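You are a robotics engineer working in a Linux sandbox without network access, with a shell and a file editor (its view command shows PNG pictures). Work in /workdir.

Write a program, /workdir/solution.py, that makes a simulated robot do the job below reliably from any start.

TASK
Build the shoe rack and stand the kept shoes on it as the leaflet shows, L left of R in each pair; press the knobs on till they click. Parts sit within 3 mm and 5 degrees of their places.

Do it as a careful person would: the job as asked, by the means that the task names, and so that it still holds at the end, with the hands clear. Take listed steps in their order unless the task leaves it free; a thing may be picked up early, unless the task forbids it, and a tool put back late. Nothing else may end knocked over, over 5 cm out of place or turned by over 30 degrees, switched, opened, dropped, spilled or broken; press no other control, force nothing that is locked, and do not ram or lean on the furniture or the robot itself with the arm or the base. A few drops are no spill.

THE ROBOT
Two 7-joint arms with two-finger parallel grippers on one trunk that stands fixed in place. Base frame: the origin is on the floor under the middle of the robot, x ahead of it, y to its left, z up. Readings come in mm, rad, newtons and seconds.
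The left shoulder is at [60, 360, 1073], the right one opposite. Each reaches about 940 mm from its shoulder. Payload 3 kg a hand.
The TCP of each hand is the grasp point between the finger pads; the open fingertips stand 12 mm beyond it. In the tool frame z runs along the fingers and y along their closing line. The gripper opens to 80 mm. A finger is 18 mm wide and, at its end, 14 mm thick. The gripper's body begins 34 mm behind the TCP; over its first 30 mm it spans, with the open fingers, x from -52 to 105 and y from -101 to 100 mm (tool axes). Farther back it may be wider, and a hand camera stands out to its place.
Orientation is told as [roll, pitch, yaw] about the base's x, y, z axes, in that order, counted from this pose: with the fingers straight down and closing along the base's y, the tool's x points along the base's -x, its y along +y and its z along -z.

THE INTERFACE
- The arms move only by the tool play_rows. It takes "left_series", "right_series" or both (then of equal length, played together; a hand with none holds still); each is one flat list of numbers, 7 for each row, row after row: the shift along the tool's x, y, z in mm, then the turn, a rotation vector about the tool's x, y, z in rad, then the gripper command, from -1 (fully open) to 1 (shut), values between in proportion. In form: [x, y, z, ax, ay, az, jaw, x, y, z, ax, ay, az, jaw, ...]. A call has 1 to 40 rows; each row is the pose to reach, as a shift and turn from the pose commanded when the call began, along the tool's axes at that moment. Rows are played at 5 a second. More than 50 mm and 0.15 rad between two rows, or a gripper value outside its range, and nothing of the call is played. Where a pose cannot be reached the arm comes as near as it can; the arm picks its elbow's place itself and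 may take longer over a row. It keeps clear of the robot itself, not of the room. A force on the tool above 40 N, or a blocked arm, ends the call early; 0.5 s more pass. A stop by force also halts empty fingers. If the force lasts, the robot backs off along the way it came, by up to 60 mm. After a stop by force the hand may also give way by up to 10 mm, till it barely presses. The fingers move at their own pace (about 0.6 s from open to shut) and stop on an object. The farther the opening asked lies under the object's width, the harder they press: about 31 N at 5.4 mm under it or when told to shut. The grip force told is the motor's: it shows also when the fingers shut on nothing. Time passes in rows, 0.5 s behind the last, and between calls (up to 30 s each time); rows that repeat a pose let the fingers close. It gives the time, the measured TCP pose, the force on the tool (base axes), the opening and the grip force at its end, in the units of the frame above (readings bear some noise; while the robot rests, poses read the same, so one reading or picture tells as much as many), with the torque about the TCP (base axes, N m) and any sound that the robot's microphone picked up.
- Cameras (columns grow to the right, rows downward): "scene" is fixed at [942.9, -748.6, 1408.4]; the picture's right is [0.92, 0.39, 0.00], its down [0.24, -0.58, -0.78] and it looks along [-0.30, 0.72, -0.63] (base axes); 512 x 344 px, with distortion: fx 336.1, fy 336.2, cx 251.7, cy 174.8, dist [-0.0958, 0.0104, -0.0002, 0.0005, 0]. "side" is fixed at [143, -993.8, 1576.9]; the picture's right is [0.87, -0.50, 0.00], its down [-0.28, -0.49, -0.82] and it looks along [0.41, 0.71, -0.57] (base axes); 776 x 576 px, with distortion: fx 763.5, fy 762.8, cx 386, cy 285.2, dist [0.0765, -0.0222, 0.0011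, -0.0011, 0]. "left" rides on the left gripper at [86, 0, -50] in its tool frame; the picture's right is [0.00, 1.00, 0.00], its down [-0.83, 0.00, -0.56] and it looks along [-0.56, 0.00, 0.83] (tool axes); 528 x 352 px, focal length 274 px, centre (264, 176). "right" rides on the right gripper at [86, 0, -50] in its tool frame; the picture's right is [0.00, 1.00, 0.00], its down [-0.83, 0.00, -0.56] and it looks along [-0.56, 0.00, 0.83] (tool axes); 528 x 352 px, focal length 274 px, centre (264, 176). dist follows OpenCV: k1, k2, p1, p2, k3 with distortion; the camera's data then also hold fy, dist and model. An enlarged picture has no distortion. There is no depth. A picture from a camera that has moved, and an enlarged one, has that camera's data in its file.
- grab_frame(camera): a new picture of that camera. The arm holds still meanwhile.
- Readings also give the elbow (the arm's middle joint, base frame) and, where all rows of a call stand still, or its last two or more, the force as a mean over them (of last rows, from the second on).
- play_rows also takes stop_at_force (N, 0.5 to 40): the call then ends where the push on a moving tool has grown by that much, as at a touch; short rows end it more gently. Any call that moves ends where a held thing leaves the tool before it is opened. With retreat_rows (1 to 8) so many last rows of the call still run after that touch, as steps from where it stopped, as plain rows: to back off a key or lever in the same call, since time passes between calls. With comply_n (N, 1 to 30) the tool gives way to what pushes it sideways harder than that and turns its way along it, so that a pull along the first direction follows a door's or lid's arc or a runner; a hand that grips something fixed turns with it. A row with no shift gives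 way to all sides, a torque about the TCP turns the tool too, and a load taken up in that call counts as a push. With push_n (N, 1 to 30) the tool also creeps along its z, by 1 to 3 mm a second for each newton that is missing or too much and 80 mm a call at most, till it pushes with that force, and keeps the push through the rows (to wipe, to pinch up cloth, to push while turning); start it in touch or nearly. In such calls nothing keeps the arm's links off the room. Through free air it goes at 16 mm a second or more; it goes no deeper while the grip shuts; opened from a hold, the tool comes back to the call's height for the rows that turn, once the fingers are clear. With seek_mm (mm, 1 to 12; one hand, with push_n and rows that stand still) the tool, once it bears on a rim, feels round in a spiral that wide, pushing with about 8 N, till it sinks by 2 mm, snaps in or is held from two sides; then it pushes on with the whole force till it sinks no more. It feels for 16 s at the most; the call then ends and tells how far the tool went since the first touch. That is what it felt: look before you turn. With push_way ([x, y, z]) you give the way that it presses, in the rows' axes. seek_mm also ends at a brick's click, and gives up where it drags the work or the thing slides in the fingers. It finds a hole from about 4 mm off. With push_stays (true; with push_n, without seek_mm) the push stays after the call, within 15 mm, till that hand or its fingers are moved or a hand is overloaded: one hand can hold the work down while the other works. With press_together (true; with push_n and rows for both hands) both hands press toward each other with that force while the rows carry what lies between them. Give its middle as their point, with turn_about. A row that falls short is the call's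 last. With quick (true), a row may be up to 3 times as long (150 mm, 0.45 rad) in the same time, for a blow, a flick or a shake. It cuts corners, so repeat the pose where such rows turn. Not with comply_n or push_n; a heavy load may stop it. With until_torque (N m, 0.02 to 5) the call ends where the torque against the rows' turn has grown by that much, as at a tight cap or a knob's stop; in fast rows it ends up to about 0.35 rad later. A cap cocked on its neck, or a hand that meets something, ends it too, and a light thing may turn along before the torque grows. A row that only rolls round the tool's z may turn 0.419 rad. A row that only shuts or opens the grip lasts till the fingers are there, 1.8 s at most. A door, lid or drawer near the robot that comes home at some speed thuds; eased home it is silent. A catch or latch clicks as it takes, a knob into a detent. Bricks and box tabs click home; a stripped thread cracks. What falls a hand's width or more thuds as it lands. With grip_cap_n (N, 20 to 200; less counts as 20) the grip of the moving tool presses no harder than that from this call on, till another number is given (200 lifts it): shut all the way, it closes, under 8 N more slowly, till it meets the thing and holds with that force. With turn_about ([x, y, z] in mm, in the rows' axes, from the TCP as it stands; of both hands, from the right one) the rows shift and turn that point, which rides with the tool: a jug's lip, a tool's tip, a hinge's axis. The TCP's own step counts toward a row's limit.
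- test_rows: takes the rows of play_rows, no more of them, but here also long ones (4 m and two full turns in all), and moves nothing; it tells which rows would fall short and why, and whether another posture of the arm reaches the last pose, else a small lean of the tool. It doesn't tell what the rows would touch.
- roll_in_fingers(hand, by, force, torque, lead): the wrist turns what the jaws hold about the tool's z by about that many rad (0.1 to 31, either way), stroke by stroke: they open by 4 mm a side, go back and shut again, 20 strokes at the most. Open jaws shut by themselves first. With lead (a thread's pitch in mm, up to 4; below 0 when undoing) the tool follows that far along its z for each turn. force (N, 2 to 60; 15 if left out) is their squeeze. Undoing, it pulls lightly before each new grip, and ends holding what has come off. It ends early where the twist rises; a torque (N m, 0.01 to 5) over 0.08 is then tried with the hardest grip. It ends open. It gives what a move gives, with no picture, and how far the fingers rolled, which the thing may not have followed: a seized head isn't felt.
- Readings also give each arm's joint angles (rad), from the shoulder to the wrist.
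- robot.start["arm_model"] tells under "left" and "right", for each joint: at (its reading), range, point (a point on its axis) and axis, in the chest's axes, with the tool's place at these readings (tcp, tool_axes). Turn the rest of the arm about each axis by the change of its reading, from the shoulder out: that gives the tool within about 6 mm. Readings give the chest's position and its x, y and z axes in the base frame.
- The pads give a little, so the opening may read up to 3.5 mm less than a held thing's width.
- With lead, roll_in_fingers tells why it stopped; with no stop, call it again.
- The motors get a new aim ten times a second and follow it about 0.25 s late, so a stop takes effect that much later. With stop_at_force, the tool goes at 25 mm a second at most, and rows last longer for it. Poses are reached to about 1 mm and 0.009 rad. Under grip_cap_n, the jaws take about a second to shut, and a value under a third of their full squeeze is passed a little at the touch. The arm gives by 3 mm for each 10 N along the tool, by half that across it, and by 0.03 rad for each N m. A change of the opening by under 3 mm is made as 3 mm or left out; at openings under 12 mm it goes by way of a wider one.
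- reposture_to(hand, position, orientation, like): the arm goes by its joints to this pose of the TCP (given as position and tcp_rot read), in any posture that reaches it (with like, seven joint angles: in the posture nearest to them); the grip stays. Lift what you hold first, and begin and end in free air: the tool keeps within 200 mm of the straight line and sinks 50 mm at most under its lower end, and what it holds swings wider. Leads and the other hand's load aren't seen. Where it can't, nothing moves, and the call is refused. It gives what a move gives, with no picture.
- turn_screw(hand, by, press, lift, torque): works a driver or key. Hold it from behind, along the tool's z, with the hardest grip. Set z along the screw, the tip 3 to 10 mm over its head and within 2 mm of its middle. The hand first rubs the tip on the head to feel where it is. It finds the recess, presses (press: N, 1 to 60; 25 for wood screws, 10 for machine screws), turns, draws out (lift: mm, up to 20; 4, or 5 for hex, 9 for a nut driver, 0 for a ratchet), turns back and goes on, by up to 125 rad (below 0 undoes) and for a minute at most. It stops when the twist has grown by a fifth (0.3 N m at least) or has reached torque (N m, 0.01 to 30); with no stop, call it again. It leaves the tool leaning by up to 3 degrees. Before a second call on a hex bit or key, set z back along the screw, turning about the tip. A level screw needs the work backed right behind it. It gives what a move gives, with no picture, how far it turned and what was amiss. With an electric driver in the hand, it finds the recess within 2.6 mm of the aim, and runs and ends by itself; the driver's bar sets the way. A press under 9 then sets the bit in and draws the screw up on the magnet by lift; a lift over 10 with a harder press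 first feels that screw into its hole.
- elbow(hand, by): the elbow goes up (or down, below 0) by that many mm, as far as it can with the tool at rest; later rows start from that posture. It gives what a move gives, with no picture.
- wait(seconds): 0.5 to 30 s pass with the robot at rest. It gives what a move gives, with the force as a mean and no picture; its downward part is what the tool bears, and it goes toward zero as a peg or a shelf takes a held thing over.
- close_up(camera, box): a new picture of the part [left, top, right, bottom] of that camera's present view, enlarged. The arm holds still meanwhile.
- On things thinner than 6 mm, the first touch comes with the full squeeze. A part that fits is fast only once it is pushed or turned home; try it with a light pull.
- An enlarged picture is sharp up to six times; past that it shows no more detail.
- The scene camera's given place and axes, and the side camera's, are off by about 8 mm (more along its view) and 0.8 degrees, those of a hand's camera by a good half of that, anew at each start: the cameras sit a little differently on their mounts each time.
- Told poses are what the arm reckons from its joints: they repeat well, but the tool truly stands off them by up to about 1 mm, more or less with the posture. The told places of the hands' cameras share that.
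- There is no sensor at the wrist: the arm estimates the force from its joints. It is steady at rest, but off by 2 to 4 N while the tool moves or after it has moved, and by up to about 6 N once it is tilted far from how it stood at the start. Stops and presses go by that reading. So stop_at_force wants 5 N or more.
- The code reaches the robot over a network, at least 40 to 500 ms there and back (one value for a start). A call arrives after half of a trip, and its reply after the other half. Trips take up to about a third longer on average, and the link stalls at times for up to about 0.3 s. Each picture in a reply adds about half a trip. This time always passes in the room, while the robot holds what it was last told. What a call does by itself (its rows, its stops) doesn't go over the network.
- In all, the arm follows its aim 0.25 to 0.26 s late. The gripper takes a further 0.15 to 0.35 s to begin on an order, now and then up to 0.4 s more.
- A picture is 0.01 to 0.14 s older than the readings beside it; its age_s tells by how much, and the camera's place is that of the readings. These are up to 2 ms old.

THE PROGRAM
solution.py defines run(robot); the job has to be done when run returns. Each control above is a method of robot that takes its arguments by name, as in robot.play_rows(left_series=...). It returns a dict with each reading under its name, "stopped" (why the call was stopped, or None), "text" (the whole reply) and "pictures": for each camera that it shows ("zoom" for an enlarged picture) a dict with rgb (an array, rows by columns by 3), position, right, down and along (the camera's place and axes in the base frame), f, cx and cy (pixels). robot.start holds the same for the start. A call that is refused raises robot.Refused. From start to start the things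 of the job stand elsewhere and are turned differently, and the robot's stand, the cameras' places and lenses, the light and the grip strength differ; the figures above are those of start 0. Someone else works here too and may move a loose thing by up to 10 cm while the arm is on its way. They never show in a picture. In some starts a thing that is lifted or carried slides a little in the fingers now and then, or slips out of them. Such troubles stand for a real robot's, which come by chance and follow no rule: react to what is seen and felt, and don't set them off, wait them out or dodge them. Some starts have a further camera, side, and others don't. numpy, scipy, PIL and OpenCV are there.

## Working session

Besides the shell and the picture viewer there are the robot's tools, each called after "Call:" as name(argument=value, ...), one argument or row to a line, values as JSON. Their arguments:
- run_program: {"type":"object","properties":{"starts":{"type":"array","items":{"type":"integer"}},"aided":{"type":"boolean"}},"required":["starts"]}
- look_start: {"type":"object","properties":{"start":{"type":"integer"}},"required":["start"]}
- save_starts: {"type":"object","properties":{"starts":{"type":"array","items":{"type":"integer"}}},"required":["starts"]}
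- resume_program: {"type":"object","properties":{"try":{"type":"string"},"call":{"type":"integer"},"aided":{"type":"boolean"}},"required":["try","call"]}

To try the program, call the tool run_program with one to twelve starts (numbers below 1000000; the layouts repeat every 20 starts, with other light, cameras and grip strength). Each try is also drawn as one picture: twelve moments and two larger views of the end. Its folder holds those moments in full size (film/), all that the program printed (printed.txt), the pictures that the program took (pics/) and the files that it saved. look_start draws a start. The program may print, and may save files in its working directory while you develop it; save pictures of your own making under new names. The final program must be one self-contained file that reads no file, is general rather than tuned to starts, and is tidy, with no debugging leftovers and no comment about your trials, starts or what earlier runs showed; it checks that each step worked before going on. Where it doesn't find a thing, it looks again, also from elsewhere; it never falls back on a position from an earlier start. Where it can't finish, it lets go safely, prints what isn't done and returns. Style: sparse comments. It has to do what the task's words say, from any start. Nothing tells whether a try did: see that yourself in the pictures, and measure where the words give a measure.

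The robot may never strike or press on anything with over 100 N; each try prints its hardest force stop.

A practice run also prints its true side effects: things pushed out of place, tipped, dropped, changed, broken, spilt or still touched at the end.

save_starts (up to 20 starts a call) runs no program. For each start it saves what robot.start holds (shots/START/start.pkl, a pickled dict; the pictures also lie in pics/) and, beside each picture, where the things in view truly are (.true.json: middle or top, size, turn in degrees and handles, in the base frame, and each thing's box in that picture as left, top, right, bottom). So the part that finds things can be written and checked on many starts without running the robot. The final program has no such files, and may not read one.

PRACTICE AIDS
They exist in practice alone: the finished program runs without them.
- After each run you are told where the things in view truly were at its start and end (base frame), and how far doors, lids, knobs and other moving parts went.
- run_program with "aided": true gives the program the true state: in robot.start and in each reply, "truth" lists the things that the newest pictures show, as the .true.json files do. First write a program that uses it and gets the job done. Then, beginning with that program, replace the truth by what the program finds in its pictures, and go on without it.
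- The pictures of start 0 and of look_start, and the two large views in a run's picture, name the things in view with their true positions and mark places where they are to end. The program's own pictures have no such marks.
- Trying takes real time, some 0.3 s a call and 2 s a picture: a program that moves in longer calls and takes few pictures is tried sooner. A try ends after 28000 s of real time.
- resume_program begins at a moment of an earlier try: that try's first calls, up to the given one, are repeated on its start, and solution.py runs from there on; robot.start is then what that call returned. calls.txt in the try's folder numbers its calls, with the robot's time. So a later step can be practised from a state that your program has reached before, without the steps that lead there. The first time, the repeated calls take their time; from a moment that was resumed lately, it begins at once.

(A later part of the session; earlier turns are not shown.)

View /workdir/v/a.png

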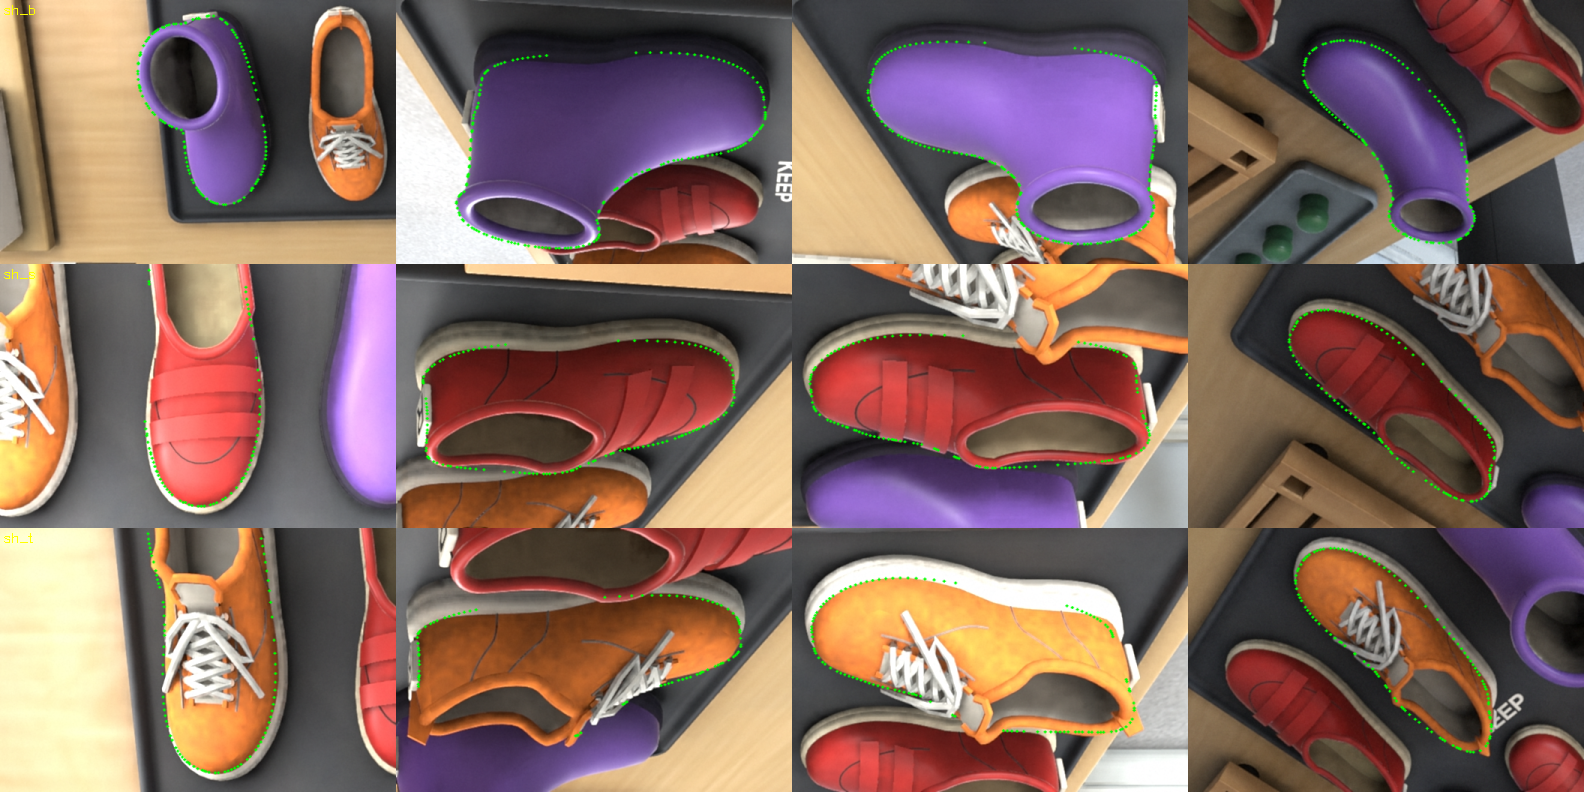

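```bash
cd /workdir && ls -la . src dev runs && cat src/1core.py
```

```text
.:
total 60
drwxr-xr-x  9 agent agent  4096 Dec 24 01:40 .
drwxr-xr-x 22 root  root   4096 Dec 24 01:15 ..
drwxr-xr-x  2 agent agent  4096 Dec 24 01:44 dev
drwxr-xr-x  2 agent agent  4096 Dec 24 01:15 pics
drwxr-xr-x 13 agent agent  4096 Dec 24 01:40 runs
drwxr-xr-x 22 agent agent  4096 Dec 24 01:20 shots
-rw-r--r--  1 agent agent 17042 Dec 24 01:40 solution.py
drwxr-xr-x  2 agent agent  4096 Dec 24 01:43 src
drwxr-xr-x  3 agent agent  4096 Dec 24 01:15 start0
drwxr-xr-x  2 agent agent  4096 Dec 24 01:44 v

dev:
total 156
drwxr-xr-x 2 agent agent  4096 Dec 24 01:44 .
drwxr-xr-x 9 agent agent  4096 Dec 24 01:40 ..
-rw-r--r-- 1 agent agent 18451 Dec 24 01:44 all.py
-rw-r--r-- 1 agent agent  2678 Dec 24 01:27 ba.py
-rw-r--r-- 1 agent agent  1151 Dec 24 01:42 col.py
-rw-r--r-- 1 agent agent   865 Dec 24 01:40 dbg0.py
-rw-r--r-- 1 agent agent  1183 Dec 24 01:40 e1.py
-rw-r--r-- 1 agent agent  2113 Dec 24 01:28 ef.py
-rw-r--r-- 1 agent agent  1669 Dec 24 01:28 fing.py
-rw-r--r-- 1 agent agent  1828 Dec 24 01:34 fing2.py
-rw-r--r-- 1 agent agent  2349 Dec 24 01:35 geo.py
-rw-r--r-- 1 agent agent   224 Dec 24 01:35 he18.npy
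-rw-r--r-- 1 agent agent   768 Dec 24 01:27 he18L.npy
-rw-r--r-- 1 agent agent   480 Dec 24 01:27 he18R.npy
-rw-r--r-- 1 agent agent   877 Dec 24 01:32 he6.pk
-rw-r--r-- 1 agent agent  2133 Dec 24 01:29 lib0.py
-rw-r--r-- 1 agent agent   845 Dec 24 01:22 m.py
-rw-r--r-- 1 agent agent   417 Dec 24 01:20 mont.py
-rw-r--r-- 1 agent agent  1656 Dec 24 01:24 rect.py
-rw-r--r-- 1 agent agent  1989 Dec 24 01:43 shape.py
-rw-r--r-- 1 agent agent   448 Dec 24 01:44 shape_b.json
-rw-r--r-- 1 agent agent   244 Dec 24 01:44 shape_s.json
-rw-r--r-- 1 agent agent   246 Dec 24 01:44 shape_t.json
-rw-r--r-- 1 agent agent  1716 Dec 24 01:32 sock.py
-rw-r--r-- 1 agent agent   561 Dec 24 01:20 summ.py
-rw-r--r-- 1 agent agent 28652 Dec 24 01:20 summ.txt
-rw-r--r-- 1 agent agent   685 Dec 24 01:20 summ2.py
-rw-r--r-- 1 agent agent  1526 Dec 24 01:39 tri.py
-rw-r--r-- 1 agent agent  1696 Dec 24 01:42 u.py

runs:
total 52
drwxr-xr-x 13 agent agent 4096 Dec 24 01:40 .
drwxr-xr-x  9 agent agent 4096 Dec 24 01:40 ..
drwxr-xr-x  4 agent agent 4096 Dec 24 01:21 002_start0
drwxr-xr-x  4 agent agent 4096 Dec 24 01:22 003_start0
drwxr-xr-x  4 agent agent 4096 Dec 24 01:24 004_start3
drwxr-xr-x  4 agent agent 4096 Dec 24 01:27 005_start18
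drwxr-xr-x  4 agent agent 4096 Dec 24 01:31 006_start16
drwxr-xr-x  4 agent agent 4096 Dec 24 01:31 006_start36
drwxr-xr-x  4 agent agent 4096 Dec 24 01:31 006_start38
drwxr-xr-x  4 agent agent 4096 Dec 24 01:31 006_start6
drwxr-xr-x  4 agent agent 4096 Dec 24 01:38 007_start18
drwxr-xr-x  4 agent agent 4096 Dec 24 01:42 008_start3
drwxr-xr-x  4 agent agent 4096 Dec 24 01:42 008_start5

src:
total 28
drwxr-xr-x 2 agent agent  4096 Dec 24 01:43 .
drwxr-xr-x 9 agent agent  4096 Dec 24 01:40 ..
-rw-r--r-- 1 agent agent 15199 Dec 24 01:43 1core.py
-rw-r--r-- 1 agent agent  3252 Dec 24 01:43 2see.py
"""Builds the toddler shoe rack and stands the shoes on it, in the leaflet's order.

Lengths are in mm and poses are 4 x 4 matrices in the base frame.
"""
import itertools

import cv2
import numpy as np
from numpy.linalg import inv, norm
from scipy.ndimage import map_coordinates
from scipy.optimize import least_squares
from scipy.spatial.transform import Rotation

TABLE = 740.0
OPEN = 80.0


# ---------------------------------------------------------------- geometry

def rigid(at=(0, 0, 0), turn=(0, 0, 0)):
    pose = np.eye(4)
    pose[:3, :3] = cv2.Rodrigues(np.array(turn, float))[0]
    pose[:3, 3] = at
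    return pose


def shift(x=0.0, y=0.0, z=0.0):
    return rigid((x, y, z))


def turn(roll=0.0, pitch=0.0, yaw=0.0):
    pose = np.eye(4)
    pose[:3, :3] = Rotation.from_euler("xyz", [roll, pitch, yaw], degrees=True).as_matrix()
    return pose


def put(pose, points):
    return np.asarray(points, float) @ pose[:3, :3].T + pose[:3, 3]


def at(pose):
    return pose[:3, 3].copy()


def moved_to(pose, place):
    return rigid(np.asarray(place) - at(pose)) @ pose


def at_height(pose, z):
    return shift(z=z - pose[2, 3]) @ pose


def rotvec(pose):
    return Rotation.from_matrix(pose[:3, :3]).as_rotvec()


def heading(pose):
    return np.degrees(np.arctan2(pose[1, 0] - pose[0, 1], pose[0, 0] + pose[1, 1]))


def lean(pose):
    return np.degrees(np.arccos(np.clip(pose[2, 2], -1, 1)))


def level(pose):
    return moved_to(turn(yaw=heading(pose)), at(pose))


def wrap(degrees, middle=0.0):
    return (degrees - middle + 180) % 360 - 180 + middle


def apart(a, b):
    """Distance and angle (degrees) between two poses."""
    return norm(at(a) - at(b)), np.degrees(norm(rotvec(inv(a) @ b)))


def corners(xs, ys, zs):
    return np.array(list(itertools.product(xs, ys, zs)), float)


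def ring(radius, z, count=24):
    a = np.linspace(0, 2 * np.pi, count, endpoint=False)
    return np.c_[radius * np.cos(a), radius * np.sin(a), np.full(count, float(z))]


DOWN = turn(pitch=180)
MOUNT = shift(86, 0, -50) @ turn(pitch=-34.26) @ turn(yaw=90)


def hand(place, yaw=0.0, pitch=0.0, roll=0.0):
    return rigid(place) @ turn(roll, pitch, yaw) @ DOWN


# ---------------------------------------------------------------- pictures

class View:
    """A picture of a hand camera, with the pose of its tool."""

    def __init__(self, picture, mount, width):
        told = np.eye(4)
        axes = np.transpose([picture["right"], picture["down"], picture["along"]])
        told[:3, :3] = Rotation.from_matrix(axes).as_matrix()
        told[:3, 3] = picture["position"]
        self.tool = told @ inv(MOUNT)
        self.camera = self.tool @ mount
        self.inverse = inv(self.camera)
        self.width = width
        self.f = picture["f"]
        self.centre = np.array([picture["cx"], picture["cy"]]) - 0.5
        self.rgb = cv2.GaussianBlur(np.asarray(picture["rgb"], np.float32), (0, 0), 0.7)
        self.grey = self.rgb.mean(2)
        self.size = np.array(self.grey.shape[::-1])

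    def pixels(self, points):
        seen = put(self.inverse, points)
        return self.f * seen[..., :2] / np.maximum(seen[..., 2:], 1.0) + self.centre

    def on_plane(self, pixels, z):
        flat = (np.asarray(pixels, float) - self.centre) / self.f
        rays = flat @ self.camera[:3, :2].T + self.camera[:3, 2]
        return at(self.camera) + rays * (z - self.camera[2, 3]) / np.minimum(rays[..., 2:], -0.02)

    def inside(self, pixels, margin=3):
        return ((pixels > margin) & (pixels < self.size - 1 - margin)).all(-1)

    def cover(self, solids):
        """Mask of what convex solids, each given by its corners, cover."""
        mask = np.zeros(self.grey.shape, np.uint8)
        for points in solids:
            outline = np.int32(np.clip(self.pixels(points), -9000, 9000).round())
            cv2.fillConvexPoly(mask, cv2.convexHull(outline), 1)
        return mask

    def fingers(self):
        solids = []
        for side in (1, -1):
            y = side * (self.width / 2 + np.array([-1.0, 15.5, 7.0, 17.0, 18.0, 29.0]))
            solids.append(corners((-10, 10), y[:2], (-6, 12.5)))
            solids.append(np.r_[corners((-10, 10), y[2:4], [-4]), corners((-12, 12), y[4:], [-19])])
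            solids.append(corners((-12, 12), y[4:], (-19, -36)))
        return self.cover(put(self.tool, solid) for solid in solids)


def sample(image, pixels):
    return map_coordinates(image, np.moveaxis(pixels[..., ::-1], -1, 0), order=1, mode="nearest")


def edge(start, end, brighter, count, signed=1):
    """Points on a straight edge: place, direction, the way to its brighter side, and if that is sure."""
    places = np.linspace(start, end, count)
    along = (places[-1] - places[0]) / norm(places[-1] - places[0])
    return np.c_[places, np.tile([*along, *brighter, signed], (count, 1))]


def find_steps(view, image, points, here, normal, reach, contrast, signed=True):
    """The strongest rise along each normal: the model points that have one, its pixels, the normals."""
    along = normal[:, ::-1] * [1, -1]
    offsets = np.arange(-reach - 1.5, reach + 1.51, 0.5)
    line = here[:, None] + offsets[:, None] * normal[:, None]
    profile = sum(sample(image, line + k * along[:, None]) for k in (-1, 0, 1)) / 3
    step = (profile[:, 4:] + profile[:, 3:-1] - profile[:, 1:-3] - profile[:, :-4]) / 3
    step = np.where(signed, step, abs(step))
    best = step.argmax(1)
    k = best.clip(1, step.shape[1] - 2)
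    a, b, c = (step[np.arange(len(k)), k + d] for d in (-1, 0, 1))
    offset = offsets[k + 2] + 0.25 * (a - c) / np.minimum(a - 2 * b + c, -1e-6)
    found = here + offset[:, None] * normal
    good = (best == k) & (b > contrast) & view.inside(found)
    return points[good], found[good], normal[good]


def find_edges(view, image, pose, edges, reach, contrast=2.0):
    here = view.pixels(put(pose, edges[:, :3]))
    along = view.pixels(put(pose, edges[:, :3] + 0.1 * edges[:, 3:6])) - here
    normal = along[:, ::-1] * [1, -1] / (norm(along, axis=1, keepdims=True) + 1e-9)
    brighter = view.pixels(put(pose, edges[:, :3] + 0.1 * edges[:, 6:9])) - here
    normal *= np.sign((brighter * normal).sum(1, keepdims=True))
    return find_steps(view, image, edges[:, :3], here, normal, reach, contrast, edges[:, 9:] > 0)


def edge_misfit(view, pose, match):
    points, found, normal = match
    return ((view.pixels(put(pose, points)) - found) * normal).sum(1)


def adjust(pose, misfit, scale, prior, spread):
    """The pose that makes a misfit small, outliers apart, and keeps near a prior (mm, degrees)."""
    spread = np.r_[spread[:3], np.radians(spread[3:])]
    change = inv(prior) @ pose

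    def trial(x):
        return prior @ rigid(x[:3] * spread[:3], x[3:] * spread[3:])

    def cost(x):
        r = misfit(trial(x)) / scale
        return np.r_[np.sign(r) * np.sqrt(np.log1p(r * r)), x]

    start = np.r_[at(change), rotvec(change)] / spread
    return trial(start + least_squares(lambda x: cost(start + x), np.zeros(6), max_nfev=15).x)


def pad_edges(width):
    """The outlines of the black finger pads, in the tool frame."""
    edges = []
    for side in (1, -1):
        inner, front, top = side * (width / 2 + np.array([2.0, 9.42, 8.03]))
        edges += [edge((8.74, front, -4.2), (8.74, front, 9.5), (0, side, 0), 30),
                  edge((7.3, top, -5.08), (-7.3, top, -5.08), (0, side, 0), 25),
                  edge((8.17, inner, 11.0), (8.17, top, 11.0), (0, 0, 1), 10),
                  edge((-9.49, inner, -4.35), (-9.49, top - side, -4.35), (-1, 0, 0), 10),
                  edge((8.17, inner, -4.35), (8.17, top - side, -4.35), (0, 0, 1), 10, signed=0)]
    return np.vstack(edges)


def rough_mount(view):
    """Where the camera sits, to a millimetre or two, from the dark pads on the white fingers."""
    half = view.width / 2
    dark = np.r_[corners([8.7], half + np.array([3, 8.2]), (-3, 1, 5, 9.5)),
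                 corners((-7, -2, 4), half + np.array([3, 6.8]), [-4.8])]
    light = np.r_[corners([8.7], half + np.array([10.6, 12.6]), (-3, 1, 5, 9)),
                  corners((-7, -2, 4), [half + 9.5], [-5.5])]
    steps = np.arange(-18, 18.1, 1.0)
    offsets = corners(steps, steps, steps)

    def shade(points):
        both = np.r_[points, points * [1, -1, 1]]
        return np.log(8 + sample(view.grey, view.pixels(put(view.tool, both - offsets[:, None]))))

    pads = shade(dark)
    score = shade(light).mean(1) - pads.mean(1) - 0.5 * pads.std(1)
    return rigid(offsets[score.argmax()]) @ inv(view.tool) @ view.camera


def fit_mount(views, mount):
    def tool(view, trial):
        return view.camera @ inv(trial)

    prior = moved_to(MOUNT, at(mount))
    for reach in (16, 8, 4, 3):
        matches = [find_edges(v, v.grey, tool(v, mount), pad_edges(v.width), reach) for v in views]

        def misfit(trial):
            return np.concatenate([edge_misfit(v, tool(v, trial), m) for v, m in zip(views, matches)])

        mount = adjust(mount, misfit, reach / 8, prior, (3, 3, 3, 0.3, 0.3, 0.3))
    return mount, (abs(misfit(mount)) < 0.7).sum() / (2 * len(pad_edges(0)))


# ---------------------------------------------------------------- arms

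class Trouble(Exception):
    """A step did not go as it should."""


class Arm:
    def __init__(self, robot, name):
        self.robot, self.name = robot, name
        self.side = 1 if name == "left" else -1
        self.reply = robot.start
        self.shoulder = np.add(robot.start["chest position"], robot.start["arm_model"][name]["point"][0])
        self.mount = MOUNT
        self.opening = OPEN
        self.aim = self.pose
        self.aim_readings = 1

    def read(self, what):
        return np.array(self.reply[f"{self.name}_{what}"], float)

    @property
    def pose(self):
        return rigid(self.read("position")) @ turn(*np.degrees(self.read("tcp_rot"))) @ DOWN

    @property
    def width(self):
        return float(self.read("gripper_width"))

    def bearing(self, place):
        return np.degrees(np.arctan2(place[1] - self.shoulder[1], place[0] - self.shoulder[0]))

    def twist(self, pose):
        """How far the last joint stands from the middle of its range, in degrees."""
        return wrap(heading(pose @ DOWN) - self.bearing(at(pose)) + 45 * self.side)

    def stretch(self, pose):
        """Distance from the shoulder to the wrist."""
        x, y, z = put(inv(pose), self.shoulder)
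        return np.hypot(np.hypot(x, y) - 88, z + 207)

    def between(self, a, b, pace):
        """Poses from a to b, eased at both ends, turning the way that the wrist can."""
        yaws = [self.twist(p) + self.bearing(at(p)) - 45 * self.side for p in (a, b)]
        tilts = [rotvec(turn(yaw=-y) @ p @ DOWN) for y, p in zip(yaws, (a, b))]
        angle = np.radians(abs(yaws[1] - yaws[0])) + norm(tilts[1] - tilts[0])
        count = int(max(norm(at(b) - at(a)) / pace, angle / 0.11)) + 1
        steps = np.r_[0.3, 0.7, np.ones(count - 1), 0.6, 0.2] if count > 1 and pace > 8 else np.ones(count)
        return [rigid(at(a) + s * (at(b) - at(a))) @ turn(yaw=yaws[0] + s * (yaws[1] - yaws[0]))
                @ rigid(turn=tilts[0] + s * (tilts[1] - tilts[0])) @ DOWN
                for s in np.cumsum(steps) / steps.sum()]

    def series(self, poses):
        steps = [inv(self.aim) @ pose for pose in poses]
        rows = [[*at(step), *rotvec(step), 1 - 2 * self.opening / OPEN] for step in steps]
        return {f"{self.name}_series": np.round(rows, 5).ravel().tolist()}

    def play(self, poses, **options):
        """Moves through the poses; returns why it was stopped, if it was."""
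        while poses:
            count = 1
            while count < min(40, len(poses)) and apart(self.aim, poses[count])[1] < 125:
                count += 1
            self.reply = self.robot.play_rows(**self.series(poses[:count]), **options)
            self.follow(poses[count - 1], self.reply["stopped"] or "push_n" in options or "comply_n" in options)
            if self.reply["stopped"]:
                return self.reply["stopped"]
            poses = poses[count:]
        return None

    def follow(self, aim, anew):
        """Keeps track of the commanded pose, about which the reached poses scatter."""
        distance, angle = apart(aim, self.pose)
        self.aim_readings = 1 if anew or distance > 3 or angle > 1.5 else min(self.aim_readings + 1, 8)
        error = inv(aim) @ self.pose
        self.aim = aim @ rigid(at(error) / self.aim_readings, rotvec(error) / self.aim_readings)

    def route(self, goals, pace):
        poses = [self.aim]
        for goal in goals:
            if apart(poses[-1], goal)[1] < 0.12:
                goal = moved_to(poses[-1], at(goal))
            poses += self.between(poses[-1], goal, pace)
        return poses[1:]

    def go(self, *goals, pace=45.0, opening=None):
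        if opening is not None:
            self.opening = opening
        stopped = self.play(self.route(goals, pace))
        distance, angle = apart(self.pose, goals[-1])
        if stopped or distance > 6 or angle > 3:
            raise Trouble(stopped or f"the {self.name} arm fell short")

    def feel(self, goal, force=6.0, pace=3.0):
        """Moves slowly to a goal; tells whether it touched something on the way."""
        return bool(self.play(self.route([goal], pace), stop_at_force=force))

    def jaws(self, opening):
        self.opening = float(np.clip(opening, 0, OPEN))
        self.play([self.aim] * 5)

    def can_reach(self, *goals):
        poses = self.route(goals, 400.0)
        poses = poses[::-1][::len(poses) // 40 + 1][::-1]
        return "would fall short" not in self.robot.test_rows(**self.series(poses))["text"]

    def look(self, points=None, margin=0.12):
        """A picture, enlarged round the points if any are given."""
        if points is None:
            picture = self.robot.grab_frame(camera=self.name)["pictures"][self.name]
            return View(picture, self.mount, self.width)
        whole = self.robot.start["pictures"][self.name]
        size = np.array(whole["rgb"].shape[1::-1], float)
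        seen = put(inv(self.pose @ self.mount), points)
        pixels = whole["f"] * seen[:, :2] / np.maximum(seen[:, 2:], 1.0) + [whole["cx"], whole["cy"]]
        low, high = pixels.min(0).clip(0, size), pixels.max(0).clip(0, size)
        half = size / 2 * np.clip(((high - low) / size).max() * (1 + 2 * margin), 1 / 6, 1)
        middle = np.clip((low + high) / 2, half, size - half)
        box = np.r_[middle - half, middle + half].round().tolist()
        return View(self.robot.close_up(camera=self.name, box=box)["pictures"]["zoom"], self.mount, self.width)

    def calibrate(self):
        """Finds how the camera sits on the hand, from the fingers that it sees."""
        self.mount = rough_mount(self.look())
        pad = corners((-11, 11), (38, 56), (-8, 14))
        views = [self.look(put(self.pose, pad * [1, side, 1]), 0.05) for side in (1, -1)]
        self.jaws(14)
        views.append(self.look(put(self.pose, corners((-11, 11), (-22, 22), (-8, 14))), 0.05))
        self.jaws(OPEN)
        self.mount, share = fit_mount(views, self.mount)
        return share > 0.5
```

```bash
cd /workdir && cat src/2see.py && cat dev/dbg0.py dev/u.py dev/m.py && cat dev/shape_b.json dev/shape_s.json dev/shape_t.json
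```

```text
# ---------------------------------------------------------------- shoes and knobs

# hue, how far it may stray, and the least saturation
COLOURS = {"boot": (263, 45, 0.27), "strap shoe": (1, 15, 0.42),
           "trainer": (27, 18, 0.56), "knob": (138, 50, 0.2)}

# The coloured upper of a left shoe in slices, toe along +x:
# height, heel end, toe end, half width at either end, bend, roundness, rise of the ends
SLICES = {
    "boot": [[11, -62, 64, 19, 27, 3, .8, 0], [20, -63, 63, 19, 27, 3, .8, 0], [30, -63, 56, 19, 23, 3, .8, 0], [38, -63, 36, 19, 17, 2, .8, 0], [48, -63, 10, 19, 16, 0, .9, 0], [60, -63, -7, 19, 18, 0, 1, 0], [73, -63, -12, 19, 19, 0, 1, 0], [76, -66, -9, 22, 22, 0, 1, 0], [79, -65, -10, 21, 21, 0, 1, 0]],
    "strap shoe": [[10, -63, 64, 17, 27, 3, .8, 0], [18, -63, 63, 17, 26, 3, .8, 0], [27, -63, 55, 17, 22, 3, .8, 0], [34, -63, 32, 17, 18, 2, .8, 0], [43, -62, 8, 16, 19, 0, .8, 0]],
    "trainer": [[11, -63, 64, 17, 26, 3, .8, 0], [19, -63, 63, 17, 25, 3, .8, 0], [28, -63, 55, 17, 21, 3, .8, 0], [36, -63, 30, 17, 17, 2, .8, 0], [44, -62, -2, 16, 18, 0, .8, 8]],
}
KNOB = np.array([ring(r, z, 72) for r, z in
                 ((11.7, 0), (11.7, 4), (11.7, 8), (11.7, 12), (12.5, 15), (12.5, 18),
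                  (12.2, 20.5), (11, 22.6), (8.5, 24.1), (4.5, 24.9))])


def upper(slices, side=1):
    """Rings of points over a shoe's upper; side is 1 for a left shoe, -1 for a right one, 0 for either."""
    slices = np.array(slices, float)
    steps = np.arange(0, len(slices) - 0.99, 1 / 3)
    z, heel, toe, back, front, bend, power, rise = (
        np.interp(steps, np.arange(len(slices)), column)[:, None] for column in slices.T)
    a = np.linspace(0, 2 * np.pi, 120, endpoint=False) + 0.02
    s = np.sign(np.cos(a)) * abs(np.cos(a)) ** power
    t = (s + 1) / 2
    y = (back + (front - back) * t * t * (3 - 2 * t)) * np.sin(a) - side * bend * t ** 3
    return np.stack([heel + (toe - heel) * t, y, z + rise * s ** 4], -1)


def tint(view, kind):
    """How strongly each pixel shows the colour of that kind of thing."""
    hue, stray, _ = COLOURS[kind]
    hsv = cv2.cvtColor(view.rgb / 255, cv2.COLOR_RGB2HSV)
    near = np.clip(2.5 * (1 - abs(wrap(hsv[..., 0] - hue)) / stray), 0, 1)
    return near * hsv[..., 1] * hsv[..., 2] / (hsv[..., 2] + 0.03)


def find_outline(view, image, pose, rings, reach):
    """Matches the outline of a solid made of rings; also tells how many points were in sight."""
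    world = put(pose, rings)
    solid = view.cover(np.r_[a, b] for a, b in zip(world, world[1:]))
    soft = cv2.GaussianBlur(solid.astype(np.float32), (0, 0), 2.5)
    points, here = rings.reshape(-1, 3), view.pixels(world.reshape(-1, 3))
    depth = sample(soft, here)
    hidden = cv2.dilate(view.fingers(), np.ones((7, 7), np.uint8))
    keep = np.flatnonzero((depth < 0.7) & view.inside(here, 6) & (sample(hidden, here) == 0))
    keep = keep[np.argsort(depth[keep])]
    keep = keep[np.unique(here[keep] // 6 @ [1, 1000], return_index=True)[1]]
    normal = np.transpose([sample(slope, here[keep]) for slope in np.gradient(soft)[::-1]])
    normal /= norm(normal, axis=1, keepdims=True) + 1e-9
    return find_steps(view, image, points[keep], here[keep], normal, reach, 0.03), len(keep)


# DEBUG
import pickle as _pk, sys as _sys
_N=[0]; _TR=[None]
_vi=View.__init__
def _vinit(self,picture,mount,width):
    _vi(self,picture,mount,width); _N[0]+=1; self.n=_N[0]
    f=_sys._getframe(2); tag=f.f_code.co_name
    if tag.startswith('<'): tag=f.f_back.f_code.co_name
    tag=globals().get('_TAG') or tag
    d={k:v for k,v in picture.items() if k!='rgb'}; d.update(mount=mount,width=width,truth=_TR[0])
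    _pk.dump(d,open(f'v{_N[0]:03d}_{tag}.pk','wb')); cv2.imwrite(f'v{_N[0]:03d}_{tag}.png',np.asarray(picture['rgb'])[:,:,::-1])
View.__init__=_vinit
class _Spy:
    def __init__(s,r): s._r=r; s.start=r.start; s.Refused=r.Refused; s.n=0; _TR[0]=r.start.get('truth')
    def __getattr__(s,k):
        def call(**kw):
            r=getattr(s._r,k)(**kw); s.n+=1
            if r.get('truth'): _TR[0]=r['truth']
            return r
        return call
import pickle,glob,json,sys,os
_src=''.join(open(f).read() for f in sorted(glob.glob('/workdir/src/[0-9]*.py')))
exec(compile(_src,'/workdir/dev/all.py','exec')); open('/workdir/dev/all.py','w').write(_src)
np.set_printoptions(precision=2,suppress=True,linewidth=170)
def lv(f):
    f=glob.glob(f)[0] if '*' in f else f
    f=os.path.splitext(f)[0]; d=pickle.load(open(f+'.pk','rb')); d['rgb']=cv2.imread(f+'.png')[:,:,::-1]
    v=View(d,d['mount'],d['width']); v.truth=d['truth']; v.raw=d['rgb']; v.file=f; return v
def sv(s,cam):
    d=pickle.load(open(f'/workdir/shots/{s}/start.pkl','rb')); p=d['pictures'][cam]
    v=View(p,MOUNT,79.9); v=View(p,rough_mount(v),79.9); v.raw=p['rgb']; v.truth=json.load(open(f'/workdir/shots/{s}/pics/000_{cam}.true.json'))['things']; return v
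def tpose(t,top=False):
    return rigid([*t['centre'][:2],t['foot_top_z'][int(top)]])@turn(yaw=t['yaw']+(0 if 'shelf' in t['name'] else 90))
def canvas(v,S=1): return cv2.resize(np.ascontiguousarray(v.raw[:,:,::-1]),None,fx=S,fy=S,interpolation=cv2.INTER_CUBIC)
def dots(im,pts,col=(0,255,0),S=1,r=14):
    for u in pts:
        if abs(u).max()<5000: cv2.circle(im,tuple(int(round(((a+.5)*S-.5)*16)) for a in u),r,col,-1,cv2.LINE_AA,4)
    return im
def sheet(ims,cols,name='a',scale=1):
    ims=list(ims); h=max(i.shape[0] for i in ims); w=max(i.shape[1] for i in ims)
    ims=[cv2.copyMakeBorder(i if i.ndim==3 else np.dstack([i]*3),0,h-i.shape[0],0,w-i.shape[1],0) for i in ims]
    while len(ims)%cols: ims.append(ims[0]*0)
    im=np.vstack([np.hstack(ims[i:i+cols]) for i in range(0,len(ims),cols)])
    cv2.imwrite(f'/workdir/v/{name}.png',cv2.resize(im,None,fx=scale,fy=scale,interpolation=cv2.INTER_AREA))
import sys,cv2,numpy as np
# usage: m.py out cols [r] [sSCALE] files...
out,cols=sys.argv[1],int(sys.argv[2]); fs=sys.argv[3:]; rot=False; sc=1
while True:
    if fs[0]=='r': rot=True; fs=fs[1:]
    elif fs[0][0]=='s' and fs[0][1].isdigit(): sc=float(fs[0][1:]); fs=fs[1:]
    else: break
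ims=[]
for f in fs:
    im=cv2.imread(f)
    if rot: im=im[::-1,::-1].copy()
    if sc!=1: im=cv2.resize(im,None,fx=sc,fy=sc,interpolation=cv2.INTER_AREA if sc<1 else cv2.INTER_CUBIC)
    cv2.putText(im,f.split('/')[-1][:-4],(3,14),0,0.45,(0,255,255),1); ims.append(im)
h=max(i.shape[0] for i in ims); w=max(i.shape[1] for i in ims)
ims=[cv2.copyMakeBorder(i,0,h-i.shape[0],0,w-i.shape[1],0) for i in ims]
while len(ims)%cols: ims.append(ims[0]*0)
cv2.imwrite('/workdir/v/'+out+'.png',np.vstack([np.hstack(ims[i:i+cols]) for i in range(0,len(ims),cols)]))
[[11.3, -63.1, 64.4, 20.3, 30.3, 4.2, 0.64, 1.0], [20.0, -63.0, 65.2, 20.7, 28.2, 4.3, 0.64, 0.9], [27.9, -62.6, 61.0, 21.4, 23.7, 3.6, 0.68, -0.8], [35.7, -63.2, 33.9, 22.7, 18.0, 1.0, 0.63, -1.5], [46.9, -62.5, 10.9, 21.7, 17.9, -1.3, 0.82, -1.2], [59.9, -61.2, -3.5, 20.9, 19.3, -1.5, 0.97, -0.4], [73.4, -60.9, -8.6, 20.5, 19.6, -1.7, 1.0, 0.1], [77.5, -63.3, -7.2, 23.6, 23.8, -1.9, 1.0, 0.2], [80.3, -61.9, -6.5, 22.4, 23.4, -2.6, 0.98, 0.5]][[9.2, -64.2, 64.5, 18.5, 27.4, 3.8, 0.62, 2.9], [18.5, -63.3, 63.7, 18.6, 28.9, 3.9, 0.77, 2.7], [25.8, -63.0, 52.8, 18.5, 24.3, 2.5, 0.76, 0.4], [32.5, -63.1, 27.8, 18.6, 18.9, 0.3, 0.71, 0.7], [41.4, -63.8, 2.7, 17.9, 18.6, -2.3, 0.55, 3.4]][[11.5, -63.5, 64.6, 17.4, 27.6, 4.1, 0.71, 3.2], [20.4, -63.1, 64.1, 17.0, 25.1, 4.3, 0.67, 2.5], [27.5, -63.0, 54.0, 17.5, 20.7, 2.9, 0.73, 0.1], [36.1, -63.6, 28.6, 18.2, 15.6, 1.7, 0.72, 0.2], [46.8, -63.1, -0.4, 18.1, 18.6, -0.3, 0.64, 9.6]]
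```

```bash
cd /workdir && cat dev/shape.py dev/e1.py; ls runs/008_start5 runs/007_start18 runs/005_start18 shots/0 shots/0/pics
```

```text
from u import *
kind=sys.argv[1]; idx={'boot':(0,1),'strap shoe':(2,3),'trainer':(4,5)}[kind]
D=[];P0=[]
for r in('008_start5','008_start3'):
    T=[t for t in pickle.load(open(f'../runs/{r}/truth.pkk','rb')) if 'toddler' in t['name']]
    for i,side in zip(idx,(1,-1)):
        P0.append(tpose(T[i]))
        for f in sorted(glob.glob(f'../runs/{r}/v*shoe?_{i}.png')):
            v=lv(f); D.append((v,tint(v,kind),len(P0)-1,side))
S0=np.array(SLICES[kind],float); S=S0.copy(); X=np.zeros((4,4)); n=S.size
def poses(X): return [p@shift(*x[:3])@turn(yaw=x[3]) for p,x in zip(P0,X)]
for it,reach in enumerate([14,12,10,8,6,5,4,4]):
    P=poses(X); M=[]
    for v,im,k,side in D:
        R=upper(S,side); (pts,q,nn),c=find_outline(v,im,P[k],R,reach)
        from scipy.spatial import cKDTree
        M.append((cKDTree(R.reshape(-1,3)).query(pts)[1],q,nn))
    def raw(z):
        S=z[:n].reshape(S0.shape); P=poses(z[n:].reshape(4,4)); R={s:upper(S,s).reshape(-1,3) for s in(1,-1)}
        return np.concatenate([edge_misfit(v,P[k],(R[side][m[0]],m[1],m[2]))*norm(at(v.camera)-at(P[k]))/v.f for (v,im,k,side),m in zip(D,M)])
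    def res(z):
        r=raw(z)/(reach/10); S=z[:n].reshape(S0.shape)
        return np.r_[np.sign(r)*np.sqrt(np.log1p(r*r))*.3,((S-S0)/[1.5,2,4,2,3,2,.1,2]).ravel(),(np.diff(S-S0,axis=0)/[2,1,5,1,3,1,.1,2]).ravel(),z[n:]/.35,z[n:].reshape(4,4).mean(0)/.03]
    z=least_squares(res,np.r_[S.ravel(),X.ravel()],max_nfev=5,x_scale='jac').x; S=z[:n].reshape(S0.shape); X=z[n:].reshape(4,4)
print(kind,np.median(abs(raw(z))),X.round(1).tolist())
print(json.dumps([[round(a,2 if j==6 else 1) for j,a in enumerate(r)] for r in S.tolist()]))
json.dump([[round(a,2 if j==6 else 1) for j,a in enumerate(r)] for r in S.tolist()],open(f'shape_{kind[0]}.json','w'))
P=poses(X); ims=[]
for v,im,k,side in [D[i] for i in(0,12,6,34)]:
    (pts,q,nn),c=find_outline(v,im,P[k],upper(S,side),8); ims.append(dots(canvas(v),v.pixels(put(P[k],pts)),r=22))
sheet(ims,4,'sh_'+kind[0],.75)
def run(robot):
    global _TAG
    robot=_Spy(robot); T=robot.start['truth']; _pk.dump(T,open('truth.pkk','wb'))
    L,R=Arm(robot,'left'),Arm(robot,'right')
    L.go(hand([520,230,1100],0,10)); R.go(hand([520,-230,1100],0,10))
    for A in(L,R): print(A.calibrate(),at(A.mount)-at(MOUNT),np.degrees(rotvec(inv(MOUNT)@A.mount)))
    L.go(hand([400,400,1080]))
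    sh=[t for t in T if 'toddler' in t['name']]; m=np.mean([t['centre'] for t in sh],0)
    for k,(yaw,el,dist) in enumerate([(0,90,300),(0,50,330),(-45,45,330),(-85,30,380),(-85,55,330),(45,45,330),(90,35,380),(135,55,330),(180,60,300)]):
        H=hand([0,0,0],yaw,el-55.74-12); d=turn(0,el,yaw)[:3,0]
        H=rigid(m-dist*d-at(H@MOUNT))@H
        try: R.go(H)
        except Trouble as e: print(k,e)
        for i,t in enumerate(sh):
            _TAG=f'shoe{k}_{i}'
            R.look(put(rigid(t['centre'])@turn(yaw=t['yaw']),corners((-.5,.5),(-.5,.5),(-.5,.5))*t['size']),0.02)
    R.go(hand([600,-360,950]))
    for z in(780,950):
      for x in range(830,880,5):
        H=hand([x,-360,z]); print(round(R.stretch(H)),R.can_reach(H),end='; ')
    print(robot.test_rows(**R.series([hand([700,-360,950])]))['text'])
runs/005_start18:
L00.pkl
L00.png
L01.pkl
L01.png
L01post.pkl
L01post.png
L01sock.pkl
L01sock.png
L02.pkl
L02.png
L02post.pkl
L02post.png
L02sock.pkl
L02sock.png
L03.pkl
L03.png
L03post.pkl
L03post.png
L03sock.pkl
L03sock.png
L04.pkl
L04.png
L05.pkl
L05.png
L06.pkl
L06.png
L07.pkl
L07.png
L07post.pkl
L07post.png
L07sock.pkl
L07sock.png
L08.pkl
L08.png
L09.pkl
L09.png
L10.pkl
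L10.png
L10shelf.pkl
L10shelf.png
L11.pkl
L11.png
L11shelf.pkl
L11shelf.png
Lf_half.pkl
Lf_half.png
Lf_open_a.pkl
Lf_open_a.png
Lf_open_b.pkl
Lf_open_b.png
Lf_shut.pkl
Lf_shut.png
R00.pkl
R00.png
R01.pkl
R01.png
R02.pkl
R02.png
R03.pkl
R03.png
R04.pkl
R04.png
R05.pkl
R05.png
Rf_half.pkl
Rf_half.png
Rf_open_a.pkl
Rf_open_a.png
Rf_open_b.pkl
Rf_open_b.png
Rf_shut.pkl
Rf_shut.png
calls.txt
film
film.png
pics
printed.txt
solution.py
truth.pk

runs/007_start18:
calls.txt
film
film.png
hand1.pkl
hand1.png
hand2.pkl
hand2.png
k0.pkl
k0.png
k1.pkl
k1.png
k1rz.pkl
k1rz.png
k2rz.pkl
k2rz.png
k3rz.pkl
k3rz.png
p0.pkl
p0.png
p1.pkl
p1.png
p2.pkl
p2.png
p2r.pkl
p2r.png
p2rz.pkl
p2rz.png
p2z.pkl
p2z.png
p3rz.pkl
p3rz.png
pics
printed.txt
s0.pkl
s0.png
s1.pkl
s1.png
s2.pkl
s2.png
s3.pkl
s3.png
s4.pkl
s4.png
solution.py

runs/008_start5:
calls.txt
film
film.png
pics
printed.txt
solution.py
truth.pkk
v001_calibrate.pk
v001_calibrate.png
v002_calibrate.pk
v002_calibrate.png
v003_calibrate.pk
v003_calibrate.png
v004_calibrate.pk
v004_calibrate.png
v005_calibrate.pk
v005_calibrate.png
v006_calibrate.pk
v006_calibrate.png
v007_calibrate.pk
v007_calibrate.png
v008_calibrate.pk
v008_calibrate.png
v009_shoe0_0.pk
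v009_shoe0_0.png
v010_shoe0_1.pk
v010_shoe0_1.png
v011_shoe0_2.pk
v011_shoe0_2.png
v012_shoe0_3.pk
v012_shoe0_3.png
v013_shoe0_4.pk
v013_shoe0_4.png
v014_shoe0_5.pk
v014_shoe0_5.png
v015_shoe1_0.pk
v015_shoe1_0.png
v016_shoe1_1.pk
v016_shoe1_1.png
v017_shoe1_2.pk
v017_shoe1_2.png
v018_shoe1_3.pk
v018_shoe1_3.png
v019_shoe1_4.pk
v019_shoe1_4.png
v020_shoe1_5.pk
v020_shoe1_5.png
v021_shoe2_0.pk
v021_shoe2_0.png
v022_shoe2_1.pk
v022_shoe2_1.png
v023_shoe2_2.pk
v023_shoe2_2.png
v024_shoe2_3.pk
v024_shoe2_3.png
v025_shoe2_4.pk
v025_shoe2_4.png
v026_shoe2_5.pk
v026_shoe2_5.png
v027_shoe3_0.pk
v027_shoe3_0.png
v028_shoe3_1.pk
v028_shoe3_1.png
v029_shoe3_2.pk
v029_shoe3_2.png
v030_shoe3_3.pk
v030_shoe3_3.png
v031_shoe3_4.pk
v031_shoe3_4.png
v032_shoe3_5.pk
v032_shoe3_5.png
v033_shoe4_0.pk
v033_shoe4_0.png
v034_shoe4_1.pk
v034_shoe4_1.png
v035_shoe4_2.pk
v035_shoe4_2.png
v036_shoe4_3.pk
v036_shoe4_3.png
v037_shoe4_4.pk
v037_shoe4_4.png
v038_shoe4_5.pk
v038_shoe4_5.png
v039_shoe5_0.pk
v039_shoe5_0.png
v040_shoe5_1.pk
v040_shoe5_1.png
v041_shoe5_2.pk
v041_shoe5_2.png
v042_shoe5_3.pk
v042_shoe5_3.png
v043_shoe5_4.pk
v043_shoe5_4.png
v044_shoe5_5.pk
v044_shoe5_5.png
v045_shoe6_0.pk
v045_shoe6_0.png
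v046_shoe6_1.pk
v046_shoe6_1.png
v047_shoe6_2.pk
v047_shoe6_2.png
v048_shoe6_3.pk
v048_shoe6_3.png
v049_shoe6_4.pk
v049_shoe6_4.png
v050_shoe6_5.pk
v050_shoe6_5.png
v051_shoe7_0.pk
v051_shoe7_0.png
v052_shoe7_1.pk
v052_shoe7_1.png
v053_shoe7_2.pk
v053_shoe7_2.png
v054_shoe7_3.pk
v054_shoe7_3.png
v055_shoe7_4.pk
v055_shoe7_4.png
v056_shoe7_5.pk
v056_shoe7_5.png
v057_shoe8_0.pk
v057_shoe8_0.png
v058_shoe8_1.pk
v058_shoe8_1.png
v059_shoe8_2.pk
v059_shoe8_2.png
v060_shoe8_3.pk
v060_shoe8_3.png
v061_shoe8_4.pk
v061_shoe8_4.png
v062_shoe8_5.pk
v062_shoe8_5.png

shots/0:
pics
start.pkl

shots/0/pics:
000_left.json
000_left.png
000_left.true.json
000_right.json
000_right.png
000_right.true.json
000_scene.json
000_scene.png
000_scene.true.json
000_side.json
000_side.png
000_side.true.json
```

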